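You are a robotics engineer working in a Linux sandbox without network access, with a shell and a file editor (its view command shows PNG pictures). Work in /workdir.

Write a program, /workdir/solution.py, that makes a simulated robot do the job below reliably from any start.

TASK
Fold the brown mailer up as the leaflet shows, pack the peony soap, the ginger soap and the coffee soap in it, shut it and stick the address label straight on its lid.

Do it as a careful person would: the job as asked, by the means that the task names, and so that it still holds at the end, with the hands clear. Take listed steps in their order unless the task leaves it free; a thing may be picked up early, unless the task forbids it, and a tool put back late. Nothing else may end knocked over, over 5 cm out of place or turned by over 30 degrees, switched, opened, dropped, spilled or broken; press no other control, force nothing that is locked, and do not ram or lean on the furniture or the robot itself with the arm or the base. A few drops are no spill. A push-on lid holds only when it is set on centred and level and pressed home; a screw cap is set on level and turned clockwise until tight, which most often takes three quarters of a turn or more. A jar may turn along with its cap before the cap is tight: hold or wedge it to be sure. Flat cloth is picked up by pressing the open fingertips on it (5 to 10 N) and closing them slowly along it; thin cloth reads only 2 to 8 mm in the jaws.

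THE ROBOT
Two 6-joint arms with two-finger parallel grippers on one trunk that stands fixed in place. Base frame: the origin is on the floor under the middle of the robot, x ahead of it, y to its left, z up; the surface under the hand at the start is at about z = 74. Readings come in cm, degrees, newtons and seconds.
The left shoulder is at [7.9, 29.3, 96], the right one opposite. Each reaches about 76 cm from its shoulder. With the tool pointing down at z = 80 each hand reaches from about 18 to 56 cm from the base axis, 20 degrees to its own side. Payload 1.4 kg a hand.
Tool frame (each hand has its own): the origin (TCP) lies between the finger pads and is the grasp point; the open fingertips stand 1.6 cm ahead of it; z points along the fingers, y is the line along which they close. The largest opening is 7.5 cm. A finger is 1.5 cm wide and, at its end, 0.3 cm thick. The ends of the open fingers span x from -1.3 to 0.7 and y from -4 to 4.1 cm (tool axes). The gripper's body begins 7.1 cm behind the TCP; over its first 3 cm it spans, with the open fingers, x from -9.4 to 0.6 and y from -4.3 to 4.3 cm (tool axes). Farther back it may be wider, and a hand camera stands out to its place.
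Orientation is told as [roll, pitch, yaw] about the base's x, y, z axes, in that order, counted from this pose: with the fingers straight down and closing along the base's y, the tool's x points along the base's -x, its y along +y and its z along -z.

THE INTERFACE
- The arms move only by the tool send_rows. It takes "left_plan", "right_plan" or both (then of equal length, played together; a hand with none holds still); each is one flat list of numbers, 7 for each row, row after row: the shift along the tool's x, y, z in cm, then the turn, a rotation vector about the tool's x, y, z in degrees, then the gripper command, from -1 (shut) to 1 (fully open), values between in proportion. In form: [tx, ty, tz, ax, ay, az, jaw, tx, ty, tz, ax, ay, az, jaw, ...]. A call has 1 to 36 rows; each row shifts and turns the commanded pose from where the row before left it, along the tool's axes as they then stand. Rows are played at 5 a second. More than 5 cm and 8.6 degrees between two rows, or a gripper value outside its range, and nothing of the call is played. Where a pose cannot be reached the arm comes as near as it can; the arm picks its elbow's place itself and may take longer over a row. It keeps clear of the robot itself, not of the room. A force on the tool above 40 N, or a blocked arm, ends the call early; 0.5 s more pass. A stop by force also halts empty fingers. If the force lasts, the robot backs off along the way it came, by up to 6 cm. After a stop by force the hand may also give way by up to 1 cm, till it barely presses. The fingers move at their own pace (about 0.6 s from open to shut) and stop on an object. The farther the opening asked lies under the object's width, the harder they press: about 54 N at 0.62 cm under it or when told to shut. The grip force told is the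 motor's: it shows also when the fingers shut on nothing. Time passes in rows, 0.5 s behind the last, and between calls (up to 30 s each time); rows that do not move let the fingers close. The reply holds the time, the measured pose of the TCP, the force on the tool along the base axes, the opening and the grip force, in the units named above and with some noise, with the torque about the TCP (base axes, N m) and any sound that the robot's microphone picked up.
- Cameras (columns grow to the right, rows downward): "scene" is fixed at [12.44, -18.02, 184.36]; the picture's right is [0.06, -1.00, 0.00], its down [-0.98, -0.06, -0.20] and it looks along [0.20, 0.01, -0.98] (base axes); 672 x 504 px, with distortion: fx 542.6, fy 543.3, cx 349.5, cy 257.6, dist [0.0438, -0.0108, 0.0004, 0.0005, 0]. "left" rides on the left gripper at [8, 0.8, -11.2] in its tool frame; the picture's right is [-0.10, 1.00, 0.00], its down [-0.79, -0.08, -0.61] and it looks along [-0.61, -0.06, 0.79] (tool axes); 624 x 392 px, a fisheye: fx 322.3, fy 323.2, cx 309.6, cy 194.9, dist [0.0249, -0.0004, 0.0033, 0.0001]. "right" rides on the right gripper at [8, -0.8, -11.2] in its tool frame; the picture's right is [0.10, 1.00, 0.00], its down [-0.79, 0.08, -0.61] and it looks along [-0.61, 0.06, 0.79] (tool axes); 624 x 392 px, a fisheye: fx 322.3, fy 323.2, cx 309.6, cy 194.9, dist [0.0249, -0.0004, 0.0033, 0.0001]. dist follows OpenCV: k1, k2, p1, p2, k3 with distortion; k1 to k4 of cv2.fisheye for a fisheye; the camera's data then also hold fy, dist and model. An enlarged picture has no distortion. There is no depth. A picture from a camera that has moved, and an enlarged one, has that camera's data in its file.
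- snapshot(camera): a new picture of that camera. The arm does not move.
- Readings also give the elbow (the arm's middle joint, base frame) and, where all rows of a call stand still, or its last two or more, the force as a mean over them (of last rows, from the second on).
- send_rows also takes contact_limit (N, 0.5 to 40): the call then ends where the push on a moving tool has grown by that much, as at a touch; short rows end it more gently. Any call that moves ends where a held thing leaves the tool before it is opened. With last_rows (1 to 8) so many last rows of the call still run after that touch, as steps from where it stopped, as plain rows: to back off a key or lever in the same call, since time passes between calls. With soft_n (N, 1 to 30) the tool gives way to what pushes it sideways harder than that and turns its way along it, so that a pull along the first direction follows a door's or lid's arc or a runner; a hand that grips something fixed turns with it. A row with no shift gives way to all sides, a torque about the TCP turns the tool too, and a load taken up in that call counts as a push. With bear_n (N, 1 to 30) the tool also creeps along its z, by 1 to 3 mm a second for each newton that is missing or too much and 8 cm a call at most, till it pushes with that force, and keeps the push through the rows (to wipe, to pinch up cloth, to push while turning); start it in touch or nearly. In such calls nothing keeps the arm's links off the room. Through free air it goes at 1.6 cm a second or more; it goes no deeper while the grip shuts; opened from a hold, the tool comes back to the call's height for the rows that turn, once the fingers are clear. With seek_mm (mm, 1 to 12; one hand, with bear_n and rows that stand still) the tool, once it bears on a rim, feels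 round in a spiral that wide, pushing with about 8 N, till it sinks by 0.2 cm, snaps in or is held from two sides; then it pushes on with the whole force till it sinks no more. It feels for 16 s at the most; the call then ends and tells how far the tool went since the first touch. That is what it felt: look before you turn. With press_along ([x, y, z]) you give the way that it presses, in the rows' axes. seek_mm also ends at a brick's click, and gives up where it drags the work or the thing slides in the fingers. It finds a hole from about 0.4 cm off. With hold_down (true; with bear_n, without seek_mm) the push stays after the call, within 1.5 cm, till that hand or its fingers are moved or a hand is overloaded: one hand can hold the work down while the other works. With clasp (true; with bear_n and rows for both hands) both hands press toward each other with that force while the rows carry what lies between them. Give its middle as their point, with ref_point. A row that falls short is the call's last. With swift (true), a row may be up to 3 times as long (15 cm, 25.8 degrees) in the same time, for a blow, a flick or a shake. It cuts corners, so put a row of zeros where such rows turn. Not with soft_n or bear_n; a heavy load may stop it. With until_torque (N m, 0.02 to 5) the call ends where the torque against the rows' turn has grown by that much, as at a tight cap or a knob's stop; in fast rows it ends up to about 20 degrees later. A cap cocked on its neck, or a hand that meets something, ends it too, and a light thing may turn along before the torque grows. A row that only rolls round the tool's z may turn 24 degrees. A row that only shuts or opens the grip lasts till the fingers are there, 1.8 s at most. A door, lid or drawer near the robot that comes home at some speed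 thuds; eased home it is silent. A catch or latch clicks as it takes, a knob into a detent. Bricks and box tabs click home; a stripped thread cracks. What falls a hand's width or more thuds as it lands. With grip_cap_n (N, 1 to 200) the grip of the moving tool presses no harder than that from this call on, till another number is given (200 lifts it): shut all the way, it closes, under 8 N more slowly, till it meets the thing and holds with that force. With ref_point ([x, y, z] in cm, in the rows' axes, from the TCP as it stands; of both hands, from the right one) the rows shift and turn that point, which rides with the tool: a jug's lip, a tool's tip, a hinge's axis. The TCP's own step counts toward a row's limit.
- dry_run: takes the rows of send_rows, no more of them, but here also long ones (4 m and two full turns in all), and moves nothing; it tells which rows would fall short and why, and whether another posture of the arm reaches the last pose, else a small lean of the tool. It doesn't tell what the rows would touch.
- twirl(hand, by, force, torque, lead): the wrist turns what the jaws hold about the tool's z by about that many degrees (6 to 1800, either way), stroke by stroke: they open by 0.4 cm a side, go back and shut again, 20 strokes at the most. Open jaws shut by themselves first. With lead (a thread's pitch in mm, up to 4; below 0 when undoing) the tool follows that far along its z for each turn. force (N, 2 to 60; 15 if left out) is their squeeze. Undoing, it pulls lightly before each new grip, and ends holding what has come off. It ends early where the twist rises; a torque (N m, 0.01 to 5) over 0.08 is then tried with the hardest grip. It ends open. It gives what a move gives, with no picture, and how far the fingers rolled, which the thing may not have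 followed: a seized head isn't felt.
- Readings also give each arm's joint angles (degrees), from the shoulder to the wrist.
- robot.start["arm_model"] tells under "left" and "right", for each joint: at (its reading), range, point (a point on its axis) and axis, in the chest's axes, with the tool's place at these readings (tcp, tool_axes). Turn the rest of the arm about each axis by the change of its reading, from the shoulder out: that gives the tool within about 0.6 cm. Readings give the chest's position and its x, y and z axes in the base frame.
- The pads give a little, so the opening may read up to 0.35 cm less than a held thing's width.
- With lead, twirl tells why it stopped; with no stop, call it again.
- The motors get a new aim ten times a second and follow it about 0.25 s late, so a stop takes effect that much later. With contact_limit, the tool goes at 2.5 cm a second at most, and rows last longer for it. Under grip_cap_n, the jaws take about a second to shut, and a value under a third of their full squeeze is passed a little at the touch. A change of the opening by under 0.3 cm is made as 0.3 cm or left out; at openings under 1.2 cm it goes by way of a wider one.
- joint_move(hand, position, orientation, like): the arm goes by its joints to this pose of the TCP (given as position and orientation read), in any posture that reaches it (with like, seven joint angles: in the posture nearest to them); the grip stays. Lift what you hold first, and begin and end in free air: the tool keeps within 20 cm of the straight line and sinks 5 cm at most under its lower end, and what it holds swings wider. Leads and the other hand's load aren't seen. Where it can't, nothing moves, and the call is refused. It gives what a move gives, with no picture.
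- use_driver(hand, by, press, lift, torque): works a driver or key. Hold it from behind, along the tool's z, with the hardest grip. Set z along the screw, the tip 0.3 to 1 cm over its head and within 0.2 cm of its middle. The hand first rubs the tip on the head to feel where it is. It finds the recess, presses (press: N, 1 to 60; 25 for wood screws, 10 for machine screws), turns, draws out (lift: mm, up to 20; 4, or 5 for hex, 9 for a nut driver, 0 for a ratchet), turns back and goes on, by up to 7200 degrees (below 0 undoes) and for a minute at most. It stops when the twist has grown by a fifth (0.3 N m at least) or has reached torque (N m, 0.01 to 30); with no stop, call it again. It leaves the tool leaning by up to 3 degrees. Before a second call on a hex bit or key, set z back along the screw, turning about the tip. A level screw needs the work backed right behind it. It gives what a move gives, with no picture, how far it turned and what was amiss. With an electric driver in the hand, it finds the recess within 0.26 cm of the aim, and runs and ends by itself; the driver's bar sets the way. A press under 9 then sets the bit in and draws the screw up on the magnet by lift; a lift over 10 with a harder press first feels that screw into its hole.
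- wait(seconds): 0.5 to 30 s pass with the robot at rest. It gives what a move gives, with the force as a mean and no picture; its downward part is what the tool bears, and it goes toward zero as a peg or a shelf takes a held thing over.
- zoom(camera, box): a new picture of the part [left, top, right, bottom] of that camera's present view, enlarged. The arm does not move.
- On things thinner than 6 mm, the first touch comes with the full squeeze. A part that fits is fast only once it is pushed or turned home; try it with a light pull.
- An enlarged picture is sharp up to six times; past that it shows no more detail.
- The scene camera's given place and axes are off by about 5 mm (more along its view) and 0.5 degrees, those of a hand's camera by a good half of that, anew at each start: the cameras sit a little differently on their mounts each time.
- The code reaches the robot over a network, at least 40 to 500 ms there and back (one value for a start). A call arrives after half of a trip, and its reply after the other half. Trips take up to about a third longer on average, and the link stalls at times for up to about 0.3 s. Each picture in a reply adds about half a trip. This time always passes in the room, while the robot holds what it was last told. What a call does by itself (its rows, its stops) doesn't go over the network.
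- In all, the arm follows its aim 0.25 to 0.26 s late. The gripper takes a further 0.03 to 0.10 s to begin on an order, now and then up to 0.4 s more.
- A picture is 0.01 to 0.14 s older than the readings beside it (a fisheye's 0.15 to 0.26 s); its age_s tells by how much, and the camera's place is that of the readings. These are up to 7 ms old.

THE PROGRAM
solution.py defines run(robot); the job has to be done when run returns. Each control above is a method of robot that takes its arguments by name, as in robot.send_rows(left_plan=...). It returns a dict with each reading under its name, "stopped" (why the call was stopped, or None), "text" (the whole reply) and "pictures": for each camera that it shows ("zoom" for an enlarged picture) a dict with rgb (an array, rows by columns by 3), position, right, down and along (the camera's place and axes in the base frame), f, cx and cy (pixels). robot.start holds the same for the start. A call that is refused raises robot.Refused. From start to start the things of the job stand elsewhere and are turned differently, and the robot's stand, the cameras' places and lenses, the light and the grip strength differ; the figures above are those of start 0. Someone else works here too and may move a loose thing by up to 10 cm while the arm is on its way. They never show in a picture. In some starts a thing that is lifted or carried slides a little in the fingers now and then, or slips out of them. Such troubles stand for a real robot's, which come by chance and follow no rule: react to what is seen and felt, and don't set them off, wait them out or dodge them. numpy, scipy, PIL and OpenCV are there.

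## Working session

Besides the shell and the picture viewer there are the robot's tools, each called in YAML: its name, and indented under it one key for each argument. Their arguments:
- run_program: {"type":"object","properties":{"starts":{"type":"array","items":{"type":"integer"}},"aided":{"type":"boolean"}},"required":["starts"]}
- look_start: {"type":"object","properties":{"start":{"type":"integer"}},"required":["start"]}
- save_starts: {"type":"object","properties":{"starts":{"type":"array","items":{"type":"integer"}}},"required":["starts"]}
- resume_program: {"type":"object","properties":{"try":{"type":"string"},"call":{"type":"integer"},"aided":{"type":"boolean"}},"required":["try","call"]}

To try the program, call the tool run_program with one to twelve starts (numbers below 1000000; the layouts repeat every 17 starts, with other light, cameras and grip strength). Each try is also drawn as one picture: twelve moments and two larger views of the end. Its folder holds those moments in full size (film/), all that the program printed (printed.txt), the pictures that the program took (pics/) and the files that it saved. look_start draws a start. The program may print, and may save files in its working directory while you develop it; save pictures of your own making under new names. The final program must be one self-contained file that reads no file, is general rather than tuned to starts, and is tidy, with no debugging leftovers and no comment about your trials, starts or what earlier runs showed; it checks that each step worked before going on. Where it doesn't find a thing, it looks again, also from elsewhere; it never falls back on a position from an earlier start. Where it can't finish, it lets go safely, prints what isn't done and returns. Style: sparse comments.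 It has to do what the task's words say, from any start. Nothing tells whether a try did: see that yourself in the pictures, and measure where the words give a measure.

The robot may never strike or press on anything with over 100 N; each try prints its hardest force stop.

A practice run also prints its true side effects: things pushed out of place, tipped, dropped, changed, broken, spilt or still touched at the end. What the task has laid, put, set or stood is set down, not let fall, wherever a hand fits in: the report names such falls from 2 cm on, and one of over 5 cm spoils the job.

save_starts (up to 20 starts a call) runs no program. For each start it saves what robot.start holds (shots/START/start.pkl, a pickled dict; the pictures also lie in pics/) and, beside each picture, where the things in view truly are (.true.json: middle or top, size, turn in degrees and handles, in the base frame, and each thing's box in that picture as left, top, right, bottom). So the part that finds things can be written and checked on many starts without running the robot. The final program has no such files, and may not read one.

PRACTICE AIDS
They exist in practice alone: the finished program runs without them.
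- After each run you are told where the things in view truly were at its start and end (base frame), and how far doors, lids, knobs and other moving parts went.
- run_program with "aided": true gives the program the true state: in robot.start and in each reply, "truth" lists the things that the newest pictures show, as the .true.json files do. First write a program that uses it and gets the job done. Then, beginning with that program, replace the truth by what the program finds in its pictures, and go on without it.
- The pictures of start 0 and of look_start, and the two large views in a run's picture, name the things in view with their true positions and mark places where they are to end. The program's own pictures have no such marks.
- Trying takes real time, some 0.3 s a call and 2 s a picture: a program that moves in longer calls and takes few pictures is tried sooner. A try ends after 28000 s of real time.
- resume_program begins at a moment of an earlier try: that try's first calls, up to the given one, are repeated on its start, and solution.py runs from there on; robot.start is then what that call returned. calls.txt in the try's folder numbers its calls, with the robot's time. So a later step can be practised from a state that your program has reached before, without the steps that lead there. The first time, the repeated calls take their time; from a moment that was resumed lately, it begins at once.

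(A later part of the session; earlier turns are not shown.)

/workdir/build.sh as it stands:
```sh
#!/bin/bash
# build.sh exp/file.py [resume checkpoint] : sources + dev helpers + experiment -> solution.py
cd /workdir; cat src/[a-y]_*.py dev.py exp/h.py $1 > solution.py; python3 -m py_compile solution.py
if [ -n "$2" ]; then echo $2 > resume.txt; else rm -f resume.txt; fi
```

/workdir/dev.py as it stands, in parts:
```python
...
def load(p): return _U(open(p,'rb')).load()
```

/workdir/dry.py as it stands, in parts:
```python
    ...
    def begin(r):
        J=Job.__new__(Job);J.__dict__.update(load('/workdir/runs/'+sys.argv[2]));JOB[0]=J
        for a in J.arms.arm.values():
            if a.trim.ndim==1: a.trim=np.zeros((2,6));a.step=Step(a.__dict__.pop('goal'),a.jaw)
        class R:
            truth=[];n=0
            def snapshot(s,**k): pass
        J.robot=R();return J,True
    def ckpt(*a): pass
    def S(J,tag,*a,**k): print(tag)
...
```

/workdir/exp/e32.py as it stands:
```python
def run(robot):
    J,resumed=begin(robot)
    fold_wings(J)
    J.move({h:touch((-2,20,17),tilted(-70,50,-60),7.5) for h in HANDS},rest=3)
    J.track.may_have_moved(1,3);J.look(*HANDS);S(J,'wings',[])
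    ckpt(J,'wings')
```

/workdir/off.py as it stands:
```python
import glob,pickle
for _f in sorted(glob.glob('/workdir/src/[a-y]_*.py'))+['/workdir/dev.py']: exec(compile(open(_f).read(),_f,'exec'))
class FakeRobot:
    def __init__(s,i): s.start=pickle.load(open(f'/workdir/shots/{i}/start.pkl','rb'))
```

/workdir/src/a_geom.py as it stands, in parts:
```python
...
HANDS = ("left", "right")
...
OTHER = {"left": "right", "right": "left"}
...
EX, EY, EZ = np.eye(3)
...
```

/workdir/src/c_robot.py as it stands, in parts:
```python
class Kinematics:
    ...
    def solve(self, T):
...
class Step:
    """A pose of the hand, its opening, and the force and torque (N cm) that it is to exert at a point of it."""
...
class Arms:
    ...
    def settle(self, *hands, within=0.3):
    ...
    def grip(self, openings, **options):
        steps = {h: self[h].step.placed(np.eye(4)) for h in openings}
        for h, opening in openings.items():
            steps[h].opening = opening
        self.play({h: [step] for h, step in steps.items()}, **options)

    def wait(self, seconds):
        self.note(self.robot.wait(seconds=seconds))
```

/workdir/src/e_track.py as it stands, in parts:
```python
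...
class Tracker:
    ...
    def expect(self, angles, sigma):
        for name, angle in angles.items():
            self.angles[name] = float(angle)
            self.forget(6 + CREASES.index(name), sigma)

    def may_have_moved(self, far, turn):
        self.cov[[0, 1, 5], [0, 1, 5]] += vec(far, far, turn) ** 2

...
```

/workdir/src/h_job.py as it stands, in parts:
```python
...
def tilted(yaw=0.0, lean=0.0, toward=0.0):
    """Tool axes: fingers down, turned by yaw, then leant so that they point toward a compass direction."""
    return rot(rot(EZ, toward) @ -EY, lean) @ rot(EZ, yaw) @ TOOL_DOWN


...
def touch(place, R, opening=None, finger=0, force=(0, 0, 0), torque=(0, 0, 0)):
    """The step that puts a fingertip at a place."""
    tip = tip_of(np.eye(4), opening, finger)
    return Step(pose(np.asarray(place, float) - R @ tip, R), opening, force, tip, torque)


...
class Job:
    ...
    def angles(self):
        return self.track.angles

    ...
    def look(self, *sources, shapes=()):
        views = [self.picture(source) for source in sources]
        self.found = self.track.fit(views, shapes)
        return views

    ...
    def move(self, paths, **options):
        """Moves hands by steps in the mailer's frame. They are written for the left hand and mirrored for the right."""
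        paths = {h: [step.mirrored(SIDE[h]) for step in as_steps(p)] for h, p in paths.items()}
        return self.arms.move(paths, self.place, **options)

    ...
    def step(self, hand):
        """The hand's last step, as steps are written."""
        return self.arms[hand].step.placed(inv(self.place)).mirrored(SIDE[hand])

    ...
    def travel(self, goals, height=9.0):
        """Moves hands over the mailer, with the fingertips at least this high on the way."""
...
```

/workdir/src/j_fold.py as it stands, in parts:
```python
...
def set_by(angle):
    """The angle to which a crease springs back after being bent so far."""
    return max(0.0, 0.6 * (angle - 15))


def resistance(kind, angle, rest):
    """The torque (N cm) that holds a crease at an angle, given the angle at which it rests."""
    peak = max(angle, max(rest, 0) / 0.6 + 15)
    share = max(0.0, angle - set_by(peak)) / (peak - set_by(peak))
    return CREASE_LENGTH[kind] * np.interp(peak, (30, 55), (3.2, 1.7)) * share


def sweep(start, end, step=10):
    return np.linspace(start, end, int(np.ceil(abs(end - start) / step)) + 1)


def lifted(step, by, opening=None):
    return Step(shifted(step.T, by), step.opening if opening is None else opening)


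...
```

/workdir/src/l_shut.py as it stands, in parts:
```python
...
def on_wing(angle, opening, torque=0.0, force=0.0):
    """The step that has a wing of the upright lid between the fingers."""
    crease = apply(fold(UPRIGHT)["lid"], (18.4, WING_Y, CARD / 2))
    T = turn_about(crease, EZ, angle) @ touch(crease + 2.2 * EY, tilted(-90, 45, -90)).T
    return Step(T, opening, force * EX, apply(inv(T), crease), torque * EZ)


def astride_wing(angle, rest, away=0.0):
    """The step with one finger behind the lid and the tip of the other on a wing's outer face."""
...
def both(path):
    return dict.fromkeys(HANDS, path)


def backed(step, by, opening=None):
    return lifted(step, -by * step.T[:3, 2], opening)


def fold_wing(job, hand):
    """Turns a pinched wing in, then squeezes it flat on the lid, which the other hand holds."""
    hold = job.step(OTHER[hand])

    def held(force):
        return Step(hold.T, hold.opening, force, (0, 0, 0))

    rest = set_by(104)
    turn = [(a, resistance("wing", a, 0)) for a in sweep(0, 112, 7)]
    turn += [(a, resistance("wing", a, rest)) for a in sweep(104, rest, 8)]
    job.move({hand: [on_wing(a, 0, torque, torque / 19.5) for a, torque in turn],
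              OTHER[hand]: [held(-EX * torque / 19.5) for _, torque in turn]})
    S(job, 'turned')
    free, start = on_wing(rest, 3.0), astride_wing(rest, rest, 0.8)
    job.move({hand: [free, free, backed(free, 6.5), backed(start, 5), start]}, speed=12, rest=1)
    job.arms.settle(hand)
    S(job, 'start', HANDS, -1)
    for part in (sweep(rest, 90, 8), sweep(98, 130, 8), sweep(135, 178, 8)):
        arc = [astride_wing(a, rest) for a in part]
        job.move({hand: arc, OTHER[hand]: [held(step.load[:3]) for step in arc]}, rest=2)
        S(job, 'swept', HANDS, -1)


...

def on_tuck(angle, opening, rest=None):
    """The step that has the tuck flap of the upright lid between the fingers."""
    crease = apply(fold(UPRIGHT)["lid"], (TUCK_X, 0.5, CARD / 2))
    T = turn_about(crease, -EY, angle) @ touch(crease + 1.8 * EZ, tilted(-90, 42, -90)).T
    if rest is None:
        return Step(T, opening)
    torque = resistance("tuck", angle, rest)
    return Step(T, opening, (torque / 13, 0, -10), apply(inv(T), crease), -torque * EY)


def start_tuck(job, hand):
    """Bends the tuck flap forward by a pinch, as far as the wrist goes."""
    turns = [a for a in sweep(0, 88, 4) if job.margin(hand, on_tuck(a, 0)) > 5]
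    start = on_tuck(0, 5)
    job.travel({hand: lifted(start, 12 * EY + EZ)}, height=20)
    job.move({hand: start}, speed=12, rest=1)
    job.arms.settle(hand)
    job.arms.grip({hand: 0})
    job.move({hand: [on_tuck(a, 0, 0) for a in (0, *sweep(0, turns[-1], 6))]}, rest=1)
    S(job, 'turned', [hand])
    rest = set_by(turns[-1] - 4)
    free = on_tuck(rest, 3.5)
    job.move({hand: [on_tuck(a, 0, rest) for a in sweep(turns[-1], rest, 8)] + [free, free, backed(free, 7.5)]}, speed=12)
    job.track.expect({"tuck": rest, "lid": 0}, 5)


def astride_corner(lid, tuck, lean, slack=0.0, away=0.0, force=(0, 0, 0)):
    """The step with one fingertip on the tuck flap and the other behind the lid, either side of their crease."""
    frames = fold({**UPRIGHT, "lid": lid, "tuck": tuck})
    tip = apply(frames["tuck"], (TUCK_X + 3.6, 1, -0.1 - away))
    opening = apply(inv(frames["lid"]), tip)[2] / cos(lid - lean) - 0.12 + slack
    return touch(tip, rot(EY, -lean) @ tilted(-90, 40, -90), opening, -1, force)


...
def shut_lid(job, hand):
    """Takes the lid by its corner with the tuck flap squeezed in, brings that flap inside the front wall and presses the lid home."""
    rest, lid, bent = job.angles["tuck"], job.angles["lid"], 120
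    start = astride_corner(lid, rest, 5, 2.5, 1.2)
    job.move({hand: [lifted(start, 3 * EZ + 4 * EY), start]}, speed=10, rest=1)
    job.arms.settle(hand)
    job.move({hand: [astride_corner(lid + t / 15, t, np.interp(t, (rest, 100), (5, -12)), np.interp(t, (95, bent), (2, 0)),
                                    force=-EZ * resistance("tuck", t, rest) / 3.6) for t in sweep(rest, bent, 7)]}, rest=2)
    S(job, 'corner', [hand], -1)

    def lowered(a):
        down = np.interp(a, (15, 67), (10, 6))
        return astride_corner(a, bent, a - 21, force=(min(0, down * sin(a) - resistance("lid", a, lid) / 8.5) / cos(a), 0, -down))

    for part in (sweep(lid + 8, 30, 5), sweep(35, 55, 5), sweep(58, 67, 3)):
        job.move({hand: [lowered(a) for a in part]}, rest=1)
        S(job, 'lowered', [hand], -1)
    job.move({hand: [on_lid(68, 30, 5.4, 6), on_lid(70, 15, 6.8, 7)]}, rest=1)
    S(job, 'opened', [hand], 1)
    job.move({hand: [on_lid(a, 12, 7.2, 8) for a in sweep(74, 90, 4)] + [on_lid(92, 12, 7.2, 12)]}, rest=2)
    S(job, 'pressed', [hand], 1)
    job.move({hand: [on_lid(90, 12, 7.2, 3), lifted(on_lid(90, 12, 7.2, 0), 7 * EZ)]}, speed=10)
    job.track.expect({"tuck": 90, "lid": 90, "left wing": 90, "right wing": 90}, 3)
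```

resume_program:
  try: "059_start10"
  call: 196
  aided: true

```text
start 10: the program ran to its end; ended at 419 s after 21 calls; force stops 0; side effects: none; picture: runs/061_start10/film.png
truly, at the start (base frame, cm): brown mailer middle [37.3, -3.3, 74.1], turned -107.0 degrees; peony soap middle [35.1, 31.4, 75.0], turned -165.0 degrees; brown mailer inside top [37.7, -3.4, 74.3], turned -107.0 degrees; ginger soap middle [59.8, 26.1, 75.0], turned -124.0 degrees; coffee soap middle [49.0, 29.2, 75.0], turned -1.0 degrees; address label middle [38.6, -40.0, 81.6], turned -86.0 degrees; brown mailer right outer wall middle [33.2, -16.9, 74.1], turned to -0.0 degrees (shut 90.0, open 0.0); brown mailer front wall middle [28.4, -0.6, 74.1], turned to 0.0 degrees (shut 90.0, open 0.0); brown mailer right front ear middle [24.7, -13.2, 74.1], turned to -0.0 degrees (shut 90.0, open 0.0); brown mailer right wall top middle [32.1, -20.5, 74.1], turned to 0.0 degrees (shut 90.0, open 0.0); brown mailer back wall middle [46.2, -6.0, 74.1], turned to -0.0 degrees (shut 90.0, open 0.0); brown mailer right back ear middle [42.3, -18.5, 74.1], turned to 0.0 degrees (shut 90.0, open 0.0); brown mailer right inner wall middle [31.0, -24.0, 74.1], turned to 0.0 degrees (shut 90.0, open 0.0); brown mailer left front ear middle [32.3, 11.9, 74.1], turned to -0.0 degrees (shut 90.0, open 0.0); brown mailer left outer wall middle [41.4, 10.3, 74.1], turned to -0.0 degrees (shut 90.0, open 0.0); brown mailer right lid wing middle [51.4, -20.3, 74.1], turned to 0.0 degrees (shut 90.0, open 0.0)
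truly, at the end (base frame, cm): brown mailer middle [33.8, 4.7, 74.1], turned -92.0 degrees; peony soap middle [35.1, 31.4, 75.0], turned -165.0 degrees; brown mailer inside top [34.2, 4.7, 74.3], turned -92.0 degrees; ginger soap middle [59.8, 26.1, 75.0], turned -124.0 degrees; coffee soap middle [49.0, 29.2, 75.0], turned -1.0 degrees; address label middle [38.6, -40.0, 81.6], turned -86.0 degrees; brown mailer left lid wing middle [37.9, 15.8, 86.6], turned to 53.2 degrees (shut 90.0, open 0.0); brown mailer right lid wing middle [37.0, -6.4, 86.7], turned to 57.9 degrees (shut 90.0, open 0.0); brown mailer left wall top middle [34.2, 15.2, 81.0], turned to 82.2 degrees (shut 90.0, open 0.0); brown mailer right wall top middle [33.5, -5.8, 81.0], turned to 87.2 degrees (shut 90.0, open 0.0); brown mailer left outer wall middle [34.2, 15.6, 77.6], turned to 89.6 degrees (shut 90.0, open 0.0); brown mailer left inner wall middle [34.2, 14.9, 77.7], turned to 97.2 degrees (shut 90.0, open 0.0); brown mailer left front ear middle [30.9, 15.3, 77.4], turned to 89.5 degrees (shut 90.0, open 0.0); brown mailer right outer wall middle [33.5, -6.1, 77.6], turned to 89.6 degrees (shut 90.0, open 0.0); brown mailer tuck flap middle [39.3, 4.5, 95.5], turned to -0.3 degrees (shut 90.0, open 0.0); brown mailer right inner wall middle [33.5, -5.4, 77.6], turned to 92.2 degrees (shut 90.0, open 0.0)
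truly, parts that move: brown mailer right outer wall turns from 90 (shut) to 0 (open) degrees: -0 at the start, -0 to 89.6 on the way, 89.6 at the end; brown mailer front wall turns from 90 (shut) to 0 (open) degrees: 0 at the start, 0 to 0 on the way, 0 at the end; brown mailer right front ear turns from 90 (shut) to 0 (open) degrees: -0 at the start, -0 to 89.5 on the way, 89.5 at the end; brown mailer right wall top turns from 90 (shut) to 0 (open) degrees: 0 at the start, 0 to 87.4 on the way, 87.2 at the end; brown mailer back wall turns from 90 (shut) to 0 (open) degrees: -0 at the start, -0 to 90.1 on the way, 90.1 at the end; brown mailer right back ear turns from 90 (shut) to 0 (open) degrees: 0 at the start, 0 to 0 on the way, 0 at the end; brown mailer right inner wall turns from 90 (shut) to 0 (open) degrees: 0 at the start, 0 to 92.2 on the way, 92.2 at the end; brown mailer left front ear turns from 90 (shut) to 0 (open) degrees: -0 at the start, -0 to 89.5 on the way, 89.5 at the end
pinched l[ 5.9 11.9 12.4] e[-0. 0. -0.3][0. 1. 0.] x[1. 1. 1.] w0.2 g60 r[ 5.7 12.1 12. ] e[-0.2 0.2 -0.6][1. 1. 0.] x[-0. 1. 5.] w0.2 g60 M[-0.3 -0.1] -0 lfe90 li97 lo90 lt82 ri92 ro90 rt87 
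turned l[ 4.5 11.1 12.8] e[0.4 0.1 0.1][-0. -1. 2.] x[-3. 1. 3.] w0.2 g60 r[ 6.2 12. 12.5] e[ 0.3 0.1 -0.2][ 1. -1. -1.] x[0. 2. 4.] w0.2 g60 M[0.5 0. ] -1 tilt1 z74.5 lw56 rw-2 
start l[ 3.5 12.7 14. ] e[-0.1 0. -0.2][ 0. -0. -1.] x[ 1. -0. 0.] w3.3 r[ 6.2 12.2 12.5] e[ 0.6 0.3 -0.1][ 1. -1. -1.] x[0. 1. 4.] w0.2 g60 M[ 0.7 -0.3] -0 tilt2 z74.4 lw54 
swept l[ 2. 9.3 14.5] e[-0.3 -0.7 0.2][-1. 1. -1.] x[ 1. -2. 0.] w4.6 r[ 5.6 10.8 12.9] e[-0.1 -1.1 0.2][-1. -1. -3.] x[ 0. -0. 5.] w0.2 g60 M[-2.1 -0.2] 13 tilt2 z75.0 rw10 
swept l[ 2.6 7. 14.5] e[-0.4 -0.6 0.3][-2. 1. -1.] x[ 1. -3. -2.] w2.8 r[ 5.8 11.1 13. ] e[ 0.1 -0.8 0.3][-1. -1. -2.] x[ 0. -1. 3.] w0.2 g60 M[-2.2 -0.8] 16 tilt3 z75.2 B90 rw13 
swept l[ 5.4 6.9 13.6] e[-0.1 0.7 -0.6][1. 1. 1.] x[ 0. -2. -0.] w0.3 r[ 5.5 12.6 12.1] e[-0.2 0.7 -0.6][ 1. 1. -1.] x[ 1. -1. -0.] w0.2 g60 M[-1.3 -1.5] 7 rw6 
turned l[ 6. 6.6 13.8] e[ 0.2 0.5 -0.5][ 1. -0. 0.] x[ 0. -1. 0.] w0.3 r[ 4.6 11.6 12.1] e[ 0.4 0.6 -0.6][1. 1. 3.] x[-2. -1. 2.] w0.2 g60 M[-0.7 -1.9] 9 rw65 
start l[ 6. 6.6 13.9] e[ 0.4 0.5 -0.3][ 1. -1. 0.] x[ 0. -1. 0.] w0.3 r[ 3.2 12.8 13.6] e[-0.5 0.1 -0.6][ 1. 2. -0.] x[1. 0. 3.] w3.3 M[-1. -1.5] 8 rw63 
swept l[ 5.7 4.8 14.7] e[ 0.2 -1.4 0.4][-2. -2. -2.] x[-0. -0. 1.] w0.3 r[ 1.8 9.3 14.2] e[-0.6 -0.6 -0. ][-1. 1. -2.] x[ 1. -2. 2.] w4.6 M[-3.7 1. ] -2 rw59 
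swept l[ 5.6 4.5 14.8] e[ 0.1 -1.7 0.6][-3. -2. -3.] x[-0. 2. 1.] w0.3 r[ 2.4 6.5 13.9] e[-0.6 -1.1 -0.3][-1. 1. -3.] x[ 1. -1. 2.] w2.8 M[-4. 0.9] -4  
swept l[ 5.9 6.1 14.3] e[ 0.4 -0.1 0.1][-0. -1. -1.] x[ 0. 0. -1.] w0.3 r[ 5.1 6.1 13.2] e[-0.4 -0. -1.1][ 1. 2. -1.] x[1. 1. 3.] w0.2 M[-4. 0.9] -4  
  look217  [123 668] [40.28  4.26] -6.2 lw92/53 rw93/58 lt90/82 rt90/87 li90/97
wings M[-6.5 -0.3] 4 rfe90 
== wings call 217
```

```bash
cd /workdir && python3 - <<'EOF'
s=open('src/l_shut.py').read()
s=s.replace("touch(crease + 2.2 * EY, tilted(-90, 45, -90)).T","touch(crease + 2.2 * EY + 0.5 * EZ, tilted(-90, 55, -90)).T")
a=s.index('def fold_wing('); b=s.index('def on_tuck')
s=s[:a]+'''def holding_lid(force=(0, 0, 0), opening=0.0):
    return Step(astride_wing(178, 90).T, opening, force)


def fold_wing(job, hand):
    """Turns a wing in by a pinch, then squeezes it flat on the lid, which the other hand holds."""
    job.move({hand: [backed(on_wing(0, 3.5), 5), on_wing(0, 3.5)]}, speed=10, rest=1)
    job.arms.settle(hand)
    job.arms.grip({hand: 0})
    rest = set_by(122)
    turn = [(a, resistance("wing", a, 0)) for a in sweep(0, 132, 7)]
    turn += [(a, resistance("wing", a, rest)) for a in sweep(122, rest, 8)]
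    job.move({hand: [on_wing(a, 0, torque, torque / 19.5) for a, torque in turn],
              OTHER[hand]: [holding_lid((-torque / 19.5, 0, -8)) for _, torque in turn]})
    S(job, 'turned')
    free, start = on_wing(rest, 3.0), astride_wing(rest, rest, 0.8)
    job.move({hand: [free, free, backed(free, 6), backed(start, 4), start]}, speed=12, rest=1)
    job.arms.settle(hand)
    S(job, 'start', HANDS, -1)
    for part in (sweep(rest, 90, 8), sweep(98, 130, 8), sweep(135, 178, 8)):
        arc = [astride_wing(a, rest) for a in part]
        job.move({hand: arc, OTHER[hand]: [holding_lid(step.load[:3] - 8 * EZ) for step in arc]}, rest=2)
        S(job, 'swept', HANDS, -1)


def fold_wings(job):
    """Bends both wings right over, so that they stay square to the lid."""
    job.travel(both(backed(on_wing(0, 3.5), 6)), height=15)
    job.move({"right": holding_lid(opening=3.5)}, speed=10, rest=1)
    job.arms.settle("right")
    job.arms.grip({"right": 0})
    fold_wing(job, "left")
    job.move({"left": holding_lid(), "right": [holding_lid(), holding_lid(opening=3.5)]})
    fold_wing(job, "right")
    clear = astride_wing(88, 92, 1.0)
    job.move(both([astride_wing(a, 92) for a in sweep(170, 90, 10)] + [clear, backed(clear, 6)]), speed=12)
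    job.track.expect({"left wing": 92, "right wing": 92}, 4)


'''+s[b:]
open('src/l_shut.py','w').write(s)
EOF
python3 dry.py exp/e32.py 059_start10/ck_box.pkl | sed -E 's/ [A-Za-z]+\/(root|tip)[AB]:[-0-9.]+//g'; ./build.sh exp/e32.py 059_start10/ck_box.pkl
```

```text
    l n12 m10  | r n12 m35  
    r n7 m35  
    r n1 m36 
    l n5 m13  
    l n1 m26 
    l n30 m26 | r n30 m36 
turned
    l n16 m11 
start
    l n7 m24 | r n7 m36 
swept
    l n7 m27 | r n7 m36 
swept
    l n9 m27 | r n9 m36 
swept
    l n2 m27 | r n2 m36 
    r n9 m35  
    r n1 m37 
    r n30 m18 | l n30 m27 
turned
    r n16 m30 
start
    r n7 m33 | l n7 m27 
swept
    r n7 m34 | l n7 m27 
swept
    r n9 m36 | l n9 m27 
swept
    l n13 m8 | r n13 m30 
    l n7 m21  | r n7 m33  
wings
```

resume_program:
  try: "059_start10"
  call: 196
  aided: true

```text
start 10: the program ran to its end; ended at 433 s after 31 calls; force stops 0; side effects: none; picture: runs/062_start10/film.png
truly, at the start (base frame, cm): brown mailer middle [37.3, -3.3, 74.1], turned -107.0 degrees; peony soap middle [35.1, 31.4, 75.0], turned -165.0 degrees; brown mailer inside top [37.7, -3.4, 74.3], turned -107.0 degrees; ginger soap middle [59.8, 26.1, 75.0], turned -124.0 degrees; coffee soap middle [49.0, 29.2, 75.0], turned -1.0 degrees; address label middle [38.6, -40.0, 81.6], turned -86.0 degrees; brown mailer right outer wall middle [33.2, -16.9, 74.1], turned to -0.0 degrees (shut 90.0, open 0.0); brown mailer front wall middle [28.4, -0.6, 74.1], turned to 0.0 degrees (shut 90.0, open 0.0); brown mailer right front ear middle [24.7, -13.2, 74.1], turned to -0.0 degrees (shut 90.0, open 0.0); brown mailer right wall top middle [32.1, -20.5, 74.1], turned to 0.0 degrees (shut 90.0, open 0.0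); brown mailer back wall middle [46.2, -6.0, 74.1], turned to -0.0 degrees (shut 90.0, open 0.0); brown mailer right back ear middle [42.3, -18.5, 74.1], turned to 0.0 degrees (shut 90.0, open 0.0); brown mailer right inner wall middle [31.0, -24.0, 74.1], turned to 0.0 degrees (shut 90.0, open 0.0); brown mailer left front ear middle [32.3, 11.9, 74.1], turned to -0.0 degrees (shut 90.0, open 0.0); brown mailer left outer wall middle [41.4, 10.3, 74.1], turned to -0.0 degrees (shut 90.0, open 0.0); brown mailer right lid wing middle [51.4, -20.3, 74.1], turned to 0.0 degrees (shut 90.0, open 0.0)
truly, at the end (base frame, cm): brown mailer middle [39.2, 2.2, 74.1], turned -95.0 degrees; peony soap middle [35.1, 31.4, 75.0], turned -165.0 degrees; ginger soap middle [59.8, 26.1, 75.0], turned -124.0 degrees; coffee soap middle [49.0, 29.2, 75.0], turned -1.0 degrees; address label middle [38.6, -40.0, 81.6], turned -86.0 degrees; brown mailer right lid wing middle [41.7, -7.6, 86.7], turned to 93.0 degrees (shut 90.0, open 0.0); brown mailer left lid wing middle [43.4, 11.0, 86.7], turned to 103.5 degrees (shut 90.0, open 0.0); brown mailer right wall top middle [38.3, -8.2, 81.0], turned to 87.2 degrees (shut 90.0, open 0.0); brown mailer left wall top middle [40.2, 12.7, 81.0], turned to 82.1 degrees (shut 90.0, open 0.0); brown mailer right outer wall middle [38.3, -8.6, 77.6], turned to 89.6 degrees (shut 90.0, open 0.0); brown mailer right inner wall middle [38.4, -7.9, 77.6], turned to 92.2 degrees (shut 90.0, open 0.0); brown mailer left outer wall middle [40.2, 13.1, 77.6], turned to 89.6 degrees (shut 90.0, open 0.0); brown mailer left inner wall middle [40.1, 12.3, 77.7], turned to 97.2 degrees (shut 90.0, open 0.0); brown mailer tuck flap middle [45.2, 1.7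, 95.5], turned to -1.2 degrees (shut 90.0, open 0.0); brown mailer lid middle [45.1, 1.7, 86.7], turned to -0.4 degrees (shut 90.0, open 0.0); brown mailer front wall middle [33.3, 2.8, 77.5], turned to 89.5 degrees (shut 90.0, open 0.0)
truly, parts that move: brown mailer right outer wall turns from 90 (shut) to 0 (open) degrees: -0 at the start, -0 to 89.6 on the way, 89.6 at the end; brown mailer front wall turns from 90 (shut) to 0 (open) degrees: 0 at the start, 0 to 89.5 on the way, 89.5 at the end; brown mailer right front ear turns from 90 (shut) to 0 (open) degrees: -0 at the start, -0 to -0 on the way, -0 at the end; brown mailer right wall top turns from 90 (shut) to 0 (open) degrees: 0 at the start, 0 to 87.4 on the way, 87.2 at the end; brown mailer back wall turns from 90 (shut) to 0 (open) degrees: -0 at the start, -0 to 90.4 on the way, 90.4 at the end; brown mailer right back ear turns from 90 (shut) to 0 (open) degrees: 0 at the start, 0 to 0 on the way, 0 at the end; brown mailer right inner wall turns from 90 (shut) to 0 (open) degrees: 0 at the start, 0 to 92.2 on the way, 92.2 at the end; brown mailer left front ear turns from 90 (shut) to 0 (open) degrees: -0 at the start, -0 to 89.5 on the way, 89.5 at the end
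turned l[ 3.8 10.6 13.1] e[-0.1 -0.1 -0. ][-0. 1. 1.] x[-3. 1. 3.] w0.2 g60 r[ 6.1 6.1 13.8] e[ 0.3 -0.1 -0.4][ 1. 0. -0.] x[ 1. 0. -7.] w0.2 g60 M[-0.3 -0.3] 1 tilt1 z74.3 lfe90 li97 lo90 lt82 lw64 ri92 rt87 
start l[ 3. 12.3 13.8] e[-0. 0.1 -0.5][-0. 1. 0.] x[ 1. -1. 1.] w3.9 r[ 5.8 6.1 13.8] e[ 0.3 -0.1 -0.4][ 1. 0. -1.] x[ 1. 0. -7.] w0.2 g60 M[-0.3 -0.3] 1 tilt1 z74.3 ro90 
swept l[ 2.1 9.7 14. ] e[-0.2 -0.2 -0.2][-0. 1. -1.] x[ 1. -2. 1.] w4.5 r[ 5.8 6. 13.9] e[ 0.3 -0.1 -0.3][ 0. 0. -1.] x[ 1. -3. -7.] w0.2 g60 M[-0.3 -0.3] 1 tilt1 z74.3 lw96 
swept l[ 2.7 7.2 14.3] e[-0.3 -0.4 0.1][-1. 0. -1.] x[ 0. -3. -0.] w2.8 r[ 5.7 6. 13.9] e[ 0.1 -0.1 -0.3][ 0. 0. -1.] x[ 1. -3. -7.] w0.2 g60 M[-0.4 -0.3] 2 lw138 
swept l[ 4.8 6.3 14.3] e[-0.6 0.2 0.1][-0. 1. -0.] x[ 1. -1. -1.] w0.7 g45 r[ 5.6 6.2 13.8] e[-0. 0. -0.5][ 0. 0. -1.] x[ 0. 0. -8.] w0.2 g60 M[-0.4 -0.3] 2 lw172 
turned l[ 5.6 6. 14.2] e[-0.2 -0.2 -0.1][ 0. 0. -1.] x[ 1. 0. -8.] w0.7 g45 r[ 4. 11.2 12.4] e[ 0.1 0.6 -0.7][1. 1. 2.] x[-1. -1. 1.] w0.2 g60 M[-0.1 -0.8] 2 rw66 
start l[ 5.2 6. 14.1] e[-0.1 -0.2 -0.1][ 0. -0. -1.] x[ 1. 1. -8.] w0.7 g44 r[ 2.6 12.6 13.6] e[-0.4 0.3 -0.7][ 1. 2. -0.] x[ 2. -1. 2.] w3.9 M[-0.1 -0.8] 2 tilt1 z74.2  
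swept l[ 5.3 5.9 14.2] e[-0.1 -0.2 -0. ][-0. -0. -1.] x[ 1. -2. -7.] w0.7 g44 r[ 1.9 10. 13.9] e[-0.5 0. -0.4][ 0. 1. -1.] x[ 1. -3. 0.] w4.5 M[-0.1 -0.8] 2 tilt1 z74.3 rw100 
swept l[ 5.2 5.9 14.2] e[-0.2 -0.2 -0.1][-0. -0. -1.] x[ 1. -3. -7.] w0.7 g44 r[ 3.2 7.5 13.5] e[ 0.2 -0.1 -0.7][ 0. 0. -1.] x[ 0. -4. 0.] w2.9 M[-0.1 -0.7] 1 tilt1 z74.2 rw141 
swept l[ 5.1 6. 14.1] e[-0.2 -0.1 -0.1][ 0. 0. -1.] x[ 0. 1. -7.] w0.7 g44 r[ 5.1 6.5 13.4] e[-0.2 0.4 -0.9][ 1. 1. -1.] x[ 1. -1. 0.] w0.7 g46 M[-0.2 -0.7] 1 B90 rw172 
  look227  [456 657] [39.36  2.35] -5.4 lw96/104 rt90/87 lt90/82 li90/97
wings M[-0.1 -0.2] 0 F90 lw104 rw93 
== wings call 227
```

```bash
cd /workdir && python3 - <<'EOF'
s=open('src/l_shut.py').read()
s=s.replace("(torque / 13, 0, -10)","(torque / 28, 0, -13)").replace('job.angles["lid"], 120','job.angles["lid"], 116').replace("sweep(0, 88, 4)","sweep(0, 104, 4)")
open('src/l_shut.py','w').write(s)
EOF
cat > exp/e33.py <<'EOF'
def run(robot):
    J,resumed=begin(robot)
    J.robot.snapshot(camera='scene')
    start_tuck(J,'left')
    J.track.may_have_moved(1,3);J.look('right');S(J,'tuck',[]);
    ckpt(J,'tuck')
    shut_lid(J,'left')
    J.arms.wait(2);J.track.may_have_moved(1,3);J.look(*HANDS);S(J,'shut',[])
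    ckpt(J,'shut')
EOF
python3 dry.py exp/e33.py 062_start10/ck_wings.pkl 2>&1 | tail -22; ./build.sh exp/e33.py 062_start10/ck_wings.pkl
```

```text
    l n8 m9  
    l n6 m13  
    l n1 m24 T/rootA:-0.4 T/tipA:-0.4 T/rootB:0.1 
    l n17 m8 T/rootA:-0.8 T/tipA:-0.4 T/rootB:0.1 
turned
    l n13 m8 T/tipA:-0.2 T/rootA:0.5 
tuck
    l n9 m14  
    l n14 m13 T/rootB:-0.6 T/rootA:-0.4 T/tipA:-0.4 T/tipB:-0.4 L/tipA:-0.4 
corner
    l n7 m15 T/body:-1.4 T/rootA:-1.2 T/rootB:-0.7 L/rootA:-0.4 T/tipA:-0.4 
lowered
    l n6 m35 T/body:0.8 
lowered
    l n5 m23  
lowered
    l n5 m28  
opened
    l n8 m43  
pressed
    l n5 m44  
shut
```

resume_program:
  try: "062_start10"
  call: 227
  aided: true

```text
start 10: the program ran to its end; ended at 473 s after 23 calls; force stops 0; side effects: parcel flap is still touched; picture: runs/063_start10/film.png
truly, at the start (base frame, cm): brown mailer middle [37.3, -3.3, 74.1], turned -107.0 degrees; peony soap middle [35.1, 31.4, 75.0], turned -165.0 degrees; brown mailer inside top [37.7, -3.4, 74.3], turned -107.0 degrees; ginger soap middle [59.8, 26.1, 75.0], turned -124.0 degrees; coffee soap middle [49.0, 29.2, 75.0], turned -1.0 degrees; address label middle [38.6, -40.0, 81.6], turned -86.0 degrees; brown mailer right outer wall middle [33.2, -16.9, 74.1], turned to -0.0 degrees (shut 90.0, open 0.0); brown mailer front wall middle [28.4, -0.6, 74.1], turned to 0.0 degrees (shut 90.0, open 0.0); brown mailer right front ear middle [24.7, -13.2, 74.1], turned to -0.0 degrees (shut 90.0, open 0.0); brown mailer right wall top middle [32.1, -20.5, 74.1], turned to 0.0 degrees (shut 90.0, open 0.0); brown mailer back wall middle [46.2, -6.0, 74.1], turned to -0.0 degrees (shut 90.0, open 0.0); brown mailer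 right back ear middle [42.3, -18.5, 74.1], turned to 0.0 degrees (shut 90.0, open 0.0); brown mailer right inner wall middle [31.0, -24.0, 74.1], turned to 0.0 degrees (shut 90.0, open 0.0); brown mailer left front ear middle [32.3, 11.9, 74.1], turned to -0.0 degrees (shut 90.0, open 0.0); brown mailer left outer wall middle [41.4, 10.3, 74.1], turned to -0.0 degrees (shut 90.0, open 0.0); brown mailer right lid wing middle [51.4, -20.3, 74.1], turned to 0.0 degrees (shut 90.0, open 0.0)
truly, at the end (base frame, cm): brown mailer middle [41.3, 2.9, 74.1], turned -93.0 degrees; peony soap middle [35.1, 31.4, 75.0], turned -165.0 degrees; brown mailer inside top [41.7, 2.9, 74.3], turned -93.0 degrees; ginger soap middle [59.8, 26.1, 75.0], turned -124.0 degrees; coffee soap middle [49.0, 29.2, 75.0], turned -1.0 degrees; address label middle [38.6, -40.0, 81.6], turned -86.0 degrees; brown mailer tuck flap middle [34.5, 3.3, 87.3], turned to 34.9 degrees (shut 90.0, open 0.0); brown mailer lid middle [42.3, 2.9, 84.2], turned to 54.8 degrees (shut 90.0, open 0.0); brown mailer front wall middle [35.4, 3.3, 77.5], turned to 90.8 degrees (shut 90.0, open 0.0); brown mailer left lid wing middle [41.4, 12.1, 82.1], turned to 103.1 degrees (shut 90.0, open 0.0); brown mailer left wall top middle [41.8, 13.5, 81.0], turned to 81.7 degrees (shut 90.0, open 0.0); brown mailer right lid wing middle [40.3, -6.6, 82.1], turned to 92.7 degrees (shut 90.0, open 0.0); brown mailer left front ear middle [38.6, 13.6, 77.4], turned to 89.5 degrees (shut 90.0, open 0.0); brown mailer left inner wall middle [41.8, 13.1, 77.7], turned to 97.6 degrees (shut 90.0, open 0.0); brown mailer right wall top middle [40.7, -7.6, 81.0], turned to 86.7 degrees (shut 90.0, open 0.0); brown mailer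 left outer wall middle [41.9, 13.8, 77.6], turned to 89.7 degrees (shut 90.0, open 0.0)
truly, parts that move: brown mailer right outer wall turns from 90 (shut) to 0 (open) degrees: -0 at the start, -0 to 89.6 on the way, 89.6 at the end; brown mailer front wall turns from 90 (shut) to 0 (open) degrees: 0 at the start, 0 to 91.2 on the way, 90.8 at the end; brown mailer right front ear turns from 90 (shut) to 0 (open) degrees: -0 at the start, -0 to -0 on the way, -0 at the end; brown mailer right wall top turns from 90 (shut) to 0 (open) degrees: 0 at the start, 0 to 87.4 on the way, 86.7 at the end; brown mailer back wall turns from 90 (shut) to 0 (open) degrees: -0 at the start, -0 to 91.2 on the way, 91.1 at the end; brown mailer right back ear turns from 90 (shut) to 0 (open) degrees: 0 at the start, 0 to 0 on the way, 0 at the end; brown mailer right inner wall turns from 90 (shut) to 0 (open) degrees: 0 at the start, 0 to 92.4 on the way, 92.4 at the end; brown mailer left front ear turns from 90 (shut) to 0 (open) degrees: -0 at the start, -0 to 89.5 on the way, 89.5 at the end
  !! 234 |stopped in row 19 (left hand): the arm was blocked; the commanded pose is now the measured one
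turned l[ 3.9 0.6 17.9] e[ 0. -0. 0.1][-0. -0. -0.] x[-1. 1. -0.] w0.2 g60 M[ 1.2 -0. ] -1 B90 F90 li97 lo90 lt82 lw104 L6 rt87 rw93 T77 
  look237  [253 351] [39.38  2.77] -5.3 T38/41 lw96/103 rt90/87 lt90/82 li90/97
tuck M[-0.1 -0.3] 1 L2 ri92 ro90 T41 
== tuck call 237
corner l[-0.3 2.1 13.6] e[-0.8 1.1 -2.6][ 4. 4. -0.] x[ 1. -1. -3.] w3.6 M[4.7 0.4] -2 lfe90 L54 T49 
lowered l[-6.4 3.2 10.6] e[-4.3 2.2 -3.4][ 7. 10. 0.] x[ 0. -1. -1.] w3.6 M[1.5 1.3] -2 tilt9 z75.0 L71 T41 
lowered l[-7.2 3.3 6.7] e[-2.9 2.3 -3.3][6. 8. 1.] x[ 2. -2. -3.] w3.6 M[1.4 1.3] -2 tilt13 z75.4 L84 
lowered l[-6.8 3.2 5.1] e[-2.1 2.2 -2.7][5. 6. 1.] x[ 4. -4. -7.] w3.6 M[1.6 1.3] -2 tilt2 z74.3 F91 L87 T47 
opened l[-2.9 2.5 7.7] e[-1.1 1.5 -2.1][4. 4. 1.] x[-2. 1. 1.] w6.8 M[1.6 1.4] -1 tilt3 z74.4 T40 
pressed l[-2. 1.8 6.9] e[0.3 0.8 0.2][ 2. -0. 2.] x[ 1. -2. -14.] w7.3 M[2.5 0.3] 0 T24 
  look250  [177 381] [41.28  3.28] -3.4 T90/35 L91/55 lw90/103 lt90/82 rw90/93 li90/98 rt90/87
shut M[ 0. -0.4] 0 L55 T35 
== shut call 250
```

```bash
cd /workdir && cat > /tmp/a.py <<'EOF'
exec(open('/workdir/off.py').read())
L=load('runs/063_start10/log.pkl');J=load('runs/063_start10/ck_tuck.pkl');A=J['arms']['left']
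print(A.kin.range.T)
for l in L[:8]:
    d=l['left'];print(d['q'],A.kin.solve(d['aim'])[0].round(1),d['f'],d['t'],l['text'][:200])
EOF
python3 /tmp/a.py; sed -n '229,236p' runs/063_start10/calls.txt
```

```text
[[-148.  -88.    2.  -88.    2. -118.]
 [ 173.  118.  175.   88.  178.  118.]]
[9.8, 35.3, 0.0, 65.8, 78.7, 47.1, -86.9] [  9.9  36.3  64.2  79.4  47.7 -87.4] [-10.1, 0.8, -3.6] [-0.1, 0.03, 0.08] 
[25.3, 37.9, 0.0, 64.0, 65.3, 49.6, -67.3] [ 25.3  38.8  63.2  63.5  50.5 -66.1] [-10.4, 4.1, -3.3] [-0.04, 0.05, -0.06] 
[25.0, 37.8, 0.0, 63.4, 64.4, 49.9, -66.6] [ 24.4  36.   63.2  62.8  50.6 -65.6] [-2.2, 0.1, -3.0] [-0.01, 0.08, -0.07] 
[24.7, 37.5, 0.0, 64.0, 63.8, 50.2, -66.5] [ 24.   35.6  64.9  62.7  50.6 -65.6] [10.7, -3.4, 2.5] [-0.07, 0.06, -0.07] 
[24.6, 37.5, 0.0, 64.2, 63.8, 50.2, -66.4] [ 24.   35.6  64.9  62.7  50.6 -65.6] [10.5, -4.7, 2.5] [-0.02, 0.02, -0.04] 
[37.4, 28.6, 0.0, 149.2, -79.9, 79.3, -88.4] [ 37.5  33.1 152.5 -62.2  79.7 -86.9] [1.1, -1.0, 0.1] [-0.01, 0.17, 0.0] |stopped in row 19 (left hand): the arm was blocked; the commanded pose is now the measured one
[37.4, 28.5, 0.0, 149.2, -80.0, 79.2, -88.4] [ 37.5  28.6 149.2 -79.9  79.3 -88.4] [1.1, 0.1, 0.6] [-0.1, 0.08, -0.05] 
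[25.7, -5.1, 0.0, 123.3, 15.4, 62.1, -75.0] [ 24.8  -6.6 124.7  16.3  60.3 -75.6] [4.2, -2.5, 1.7] [-0.04, -0.08, 0.12] 
229 435.3 s send_rows
230 437.1 s send_rows
231 438.1 s send_rows
232 439.0 s send_rows
233 440.0 s send_rows
234 444.9 s send_rows
235 445.9 s send_rows
236 450.3 s send_rows
```

```bash
cd /workdir && cat > exp/e34.py <<'EOF'
def run(robot):
    J,resumed=begin(robot);job=J;hand='left'
    J.robot.snapshot(camera='scene')
    rest, lid, bent = job.angles["tuck"], job.angles["lid"], 116
    print(rest,lid)
    start = astride_corner(lid, rest, 5, 2.5, 1.2)
    job.move({hand: [lifted(start, 3 * EZ + 4 * EY), start]}, speed=10, rest=1)
    job.arms.settle(hand);S(J,'start',[hand],-1)
    for part in np.array_split(sweep(rest, bent, 5),8):
        job.move({hand: [astride_corner(lid, t, np.interp(t, (rest, 100), (5, -12)), np.interp(t, (95, bent), (2, 0)),
                                    force=(0.15*EX-EZ) * resistance("tuck", t, rest) / 4.5) for t in part]}, rest=1)
        S(job, f't{part[-1]:.0f}', [hand], -1)
    J.robot.snapshot(camera='right')
EOF
./build.sh exp/e34.py 063_start10/ck_tuck.pkl
```

```text
(no output)
```

resume_program:
  try: "063_start10"
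  call: 237
  aided: true

```text
start 10: the program ran to its end; ended at 465 s after 13 calls; force stops 0; side effects: parcel lid is still touched; picture: runs/064_start10/film.png
truly, at the start (base frame, cm): brown mailer middle [37.3, -3.3, 74.1], turned -107.0 degrees; peony soap middle [35.1, 31.4, 75.0], turned -165.0 degrees; brown mailer inside top [37.7, -3.4, 74.3], turned -107.0 degrees; ginger soap middle [59.8, 26.1, 75.0], turned -124.0 degrees; coffee soap middle [49.0, 29.2, 75.0], turned -1.0 degrees; address label middle [38.6, -40.0, 81.6], turned -86.0 degrees; brown mailer right outer wall middle [33.2, -16.9, 74.1], turned to -0.0 degrees (shut 90.0, open 0.0); brown mailer front wall middle [28.4, -0.6, 74.1], turned to 0.0 degrees (shut 90.0, open 0.0); brown mailer right front ear middle [24.7, -13.2, 74.1], turned to -0.0 degrees (shut 90.0, open 0.0); brown mailer right wall top middle [32.1, -20.5, 74.1], turned to 0.0 degrees (shut 90.0, open 0.0); brown mailer back wall middle [46.2, -6.0, 74.1], turned to -0.0 degrees (shut 90.0, open 0.0); brown mailer right back ear middle [42.3, -18.5, 74.1], turned to 0.0 degrees (shut 90.0, open 0.0); brown mailer right inner wall middle [31.0, -24.0, 74.1], turned to 0.0 degrees (shut 90.0, open 0.0); brown mailer left front ear middle [32.3, 11.9, 74.1], turned to -0.0 degrees (shut 90.0, open 0.0); brown mailer left outer wall middle [41.4, 10.3, 74.1], turned to -0.0 degrees (shut 90.0, open 0.0); brown mailer right lid wing middle [51.4, -20.3, 74.1], turned to 0.0 degrees (shut 90.0, open 0.0)
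truly, at the end (base frame, cm): brown mailer middle [36.6, 2.6, 74.2], turned -93.0 degrees; peony soap middle [35.1, 31.4, 75.0], turned -165.0 degrees; brown mailer inside top [37.0, 2.6, 74.3], turned -93.0 degrees; ginger soap middle [59.8, 26.1, 75.0], turned -124.0 degrees; coffee soap middle [49.0, 29.2, 75.0], turned -1.0 degrees; address label middle [38.6, -40.0, 81.6], turned -86.0 degrees; brown mailer tuck flap middle [39.7, 2.4, 94.6], turned to 40.4 degrees (shut 90.0, open 0.0); brown mailer lid middle [42.1, 2.3, 86.7], turned to 1.9 degrees (shut 90.0, open 0.0); brown mailer left lid wing middle [40.1, 11.5, 86.6], turned to 103.2 degrees (shut 90.0, open 0.0); brown mailer right lid wing middle [39.1, -7.1, 86.6], turned to 92.8 degrees (shut 90.0, open 0.0); brown mailer right wall top middle [36.1, -7.9, 81.0], turned to 87.0 degrees (shut 90.0, open 0.0); brown mailer back wall middle [42.5, 2.3, 77.6], turned to 91.0 degrees (shut 90.0, open 0.0); brown mailer left wall top middle [37.2, 13.1, 81.0], turned to 81.9 degrees (shut 90.0, open 0.0); brown mailer right outer wall middle [36.1, -8.3, 77.6], turned to 89.6 degrees (shut 90.0, open 0.0); brown mailer right inner wall middle [36.1, -7.5, 77.6], turned to 92.4 degrees (shut 90.0, open 0.0); brown mailer left inner wall middle [37.2, 12.7, 77.7], turned to 97.5 degrees (shut 90.0, open 0.0)
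truly, parts that move: brown mailer right outer wall turns from 90 (shut) to 0 (open) degrees: -0 at the start, -0 to 89.6 on the way, 89.6 at the end; brown mailer front wall turns from 90 (shut) to 0 (open) degrees: 0 at the start, 0 to 89.5 on the way, 89.5 at the end; brown mailer right front ear turns from 90 (shut) to 0 (open) degrees: -0 at the start, -0 to -0 on the way, -0 at the end; brown mailer right wall top turns from 90 (shut) to 0 (open) degrees: 0 at the start, 0 to 87.2 on the way, 87 at the end; brown mailer back wall turns from 90 (shut) to 0 (open) degrees: -0 at the start, -0 to 91.1 on the way, 91 at the end; brown mailer right back ear turns from 90 (shut) to 0 (open) degrees: 0 at the start, 0 to 0 on the way, 0 at the end; brown mailer right inner wall turns from 90 (shut) to 0 (open) degrees: 0 at the start, 0 to 92.4 on the way, 92.4 at the end; brown mailer left front ear turns from 90 (shut) to 0 (open) degrees: -0 at the start, -0 to -0 on the way, -0 at the end
37.885114074883575 4.066676646569714
start l[ 3.9 0.9 21.4] e[ 0.1 -0.1 -0.6][1. 0. 0.] x[0. 1. 5.] w3.5 M[-0.1 -0.3] 0 B91 li97 lo90 lt82 lw103 ri92 ro90 rt87 rw93 T39 
t48 l[ 2.8 1.2 20.1] e[ 0.5 0.2 -0.7][1. 0. 0.] x[-0. 0. 1.] w4.6 M[-0.1 -0.3] 0 L6 T47 
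t57 l[ 3. 1.3 19.3] e[ 1. 0.3 -1. ][ 2. -1. 0.] x[-0. 1. 1.] w4.9 M[-0.1 -0.3] 0 L9 
t67 l[ 2.7 1.4 18.7] e[ 0.9 0.4 -1.1][ 2. -1. 0.] x[ 0. 0. -1.] w5.2 M[-2.8 -0.4] 2 L2 T41 
t77 l[ 2.9 1.5 18.6] e[ 1.3 0.5 -0.6][ 2. -3. 0.] x[ 0. 0. -3.] w5.5 M[-2.8 -0.4] 2  
t87 l[ 2.7 1.3 18.6] e[1.3 0.3 0. ][ 1. -2. 1.] x[ 0. -1. -6.] w5.8 M[-2.8 -0.4] 2  
t96 l[ 2.7 1.4 18.6] e[1.2 0.4 0.6][-0. -2. 1.] x[ 0. -2. -8.] w5.5 M[-2.8 -0.4] 2  
t106 l[ 2.5 1.5 18.6] e[0.9 0.5 1.2][-1. -2. 1.] x[ 1. -2. -10.] w4.6 M[-2.8 -0.4] 2 L4 
t116 l[ 2.8 1.5 18.6] e[1. 0.5 1.8][-1. -2. 2.] x[ 0. -4. -12.] w3.5 M[-2.8 -0.4] 2 L2
```

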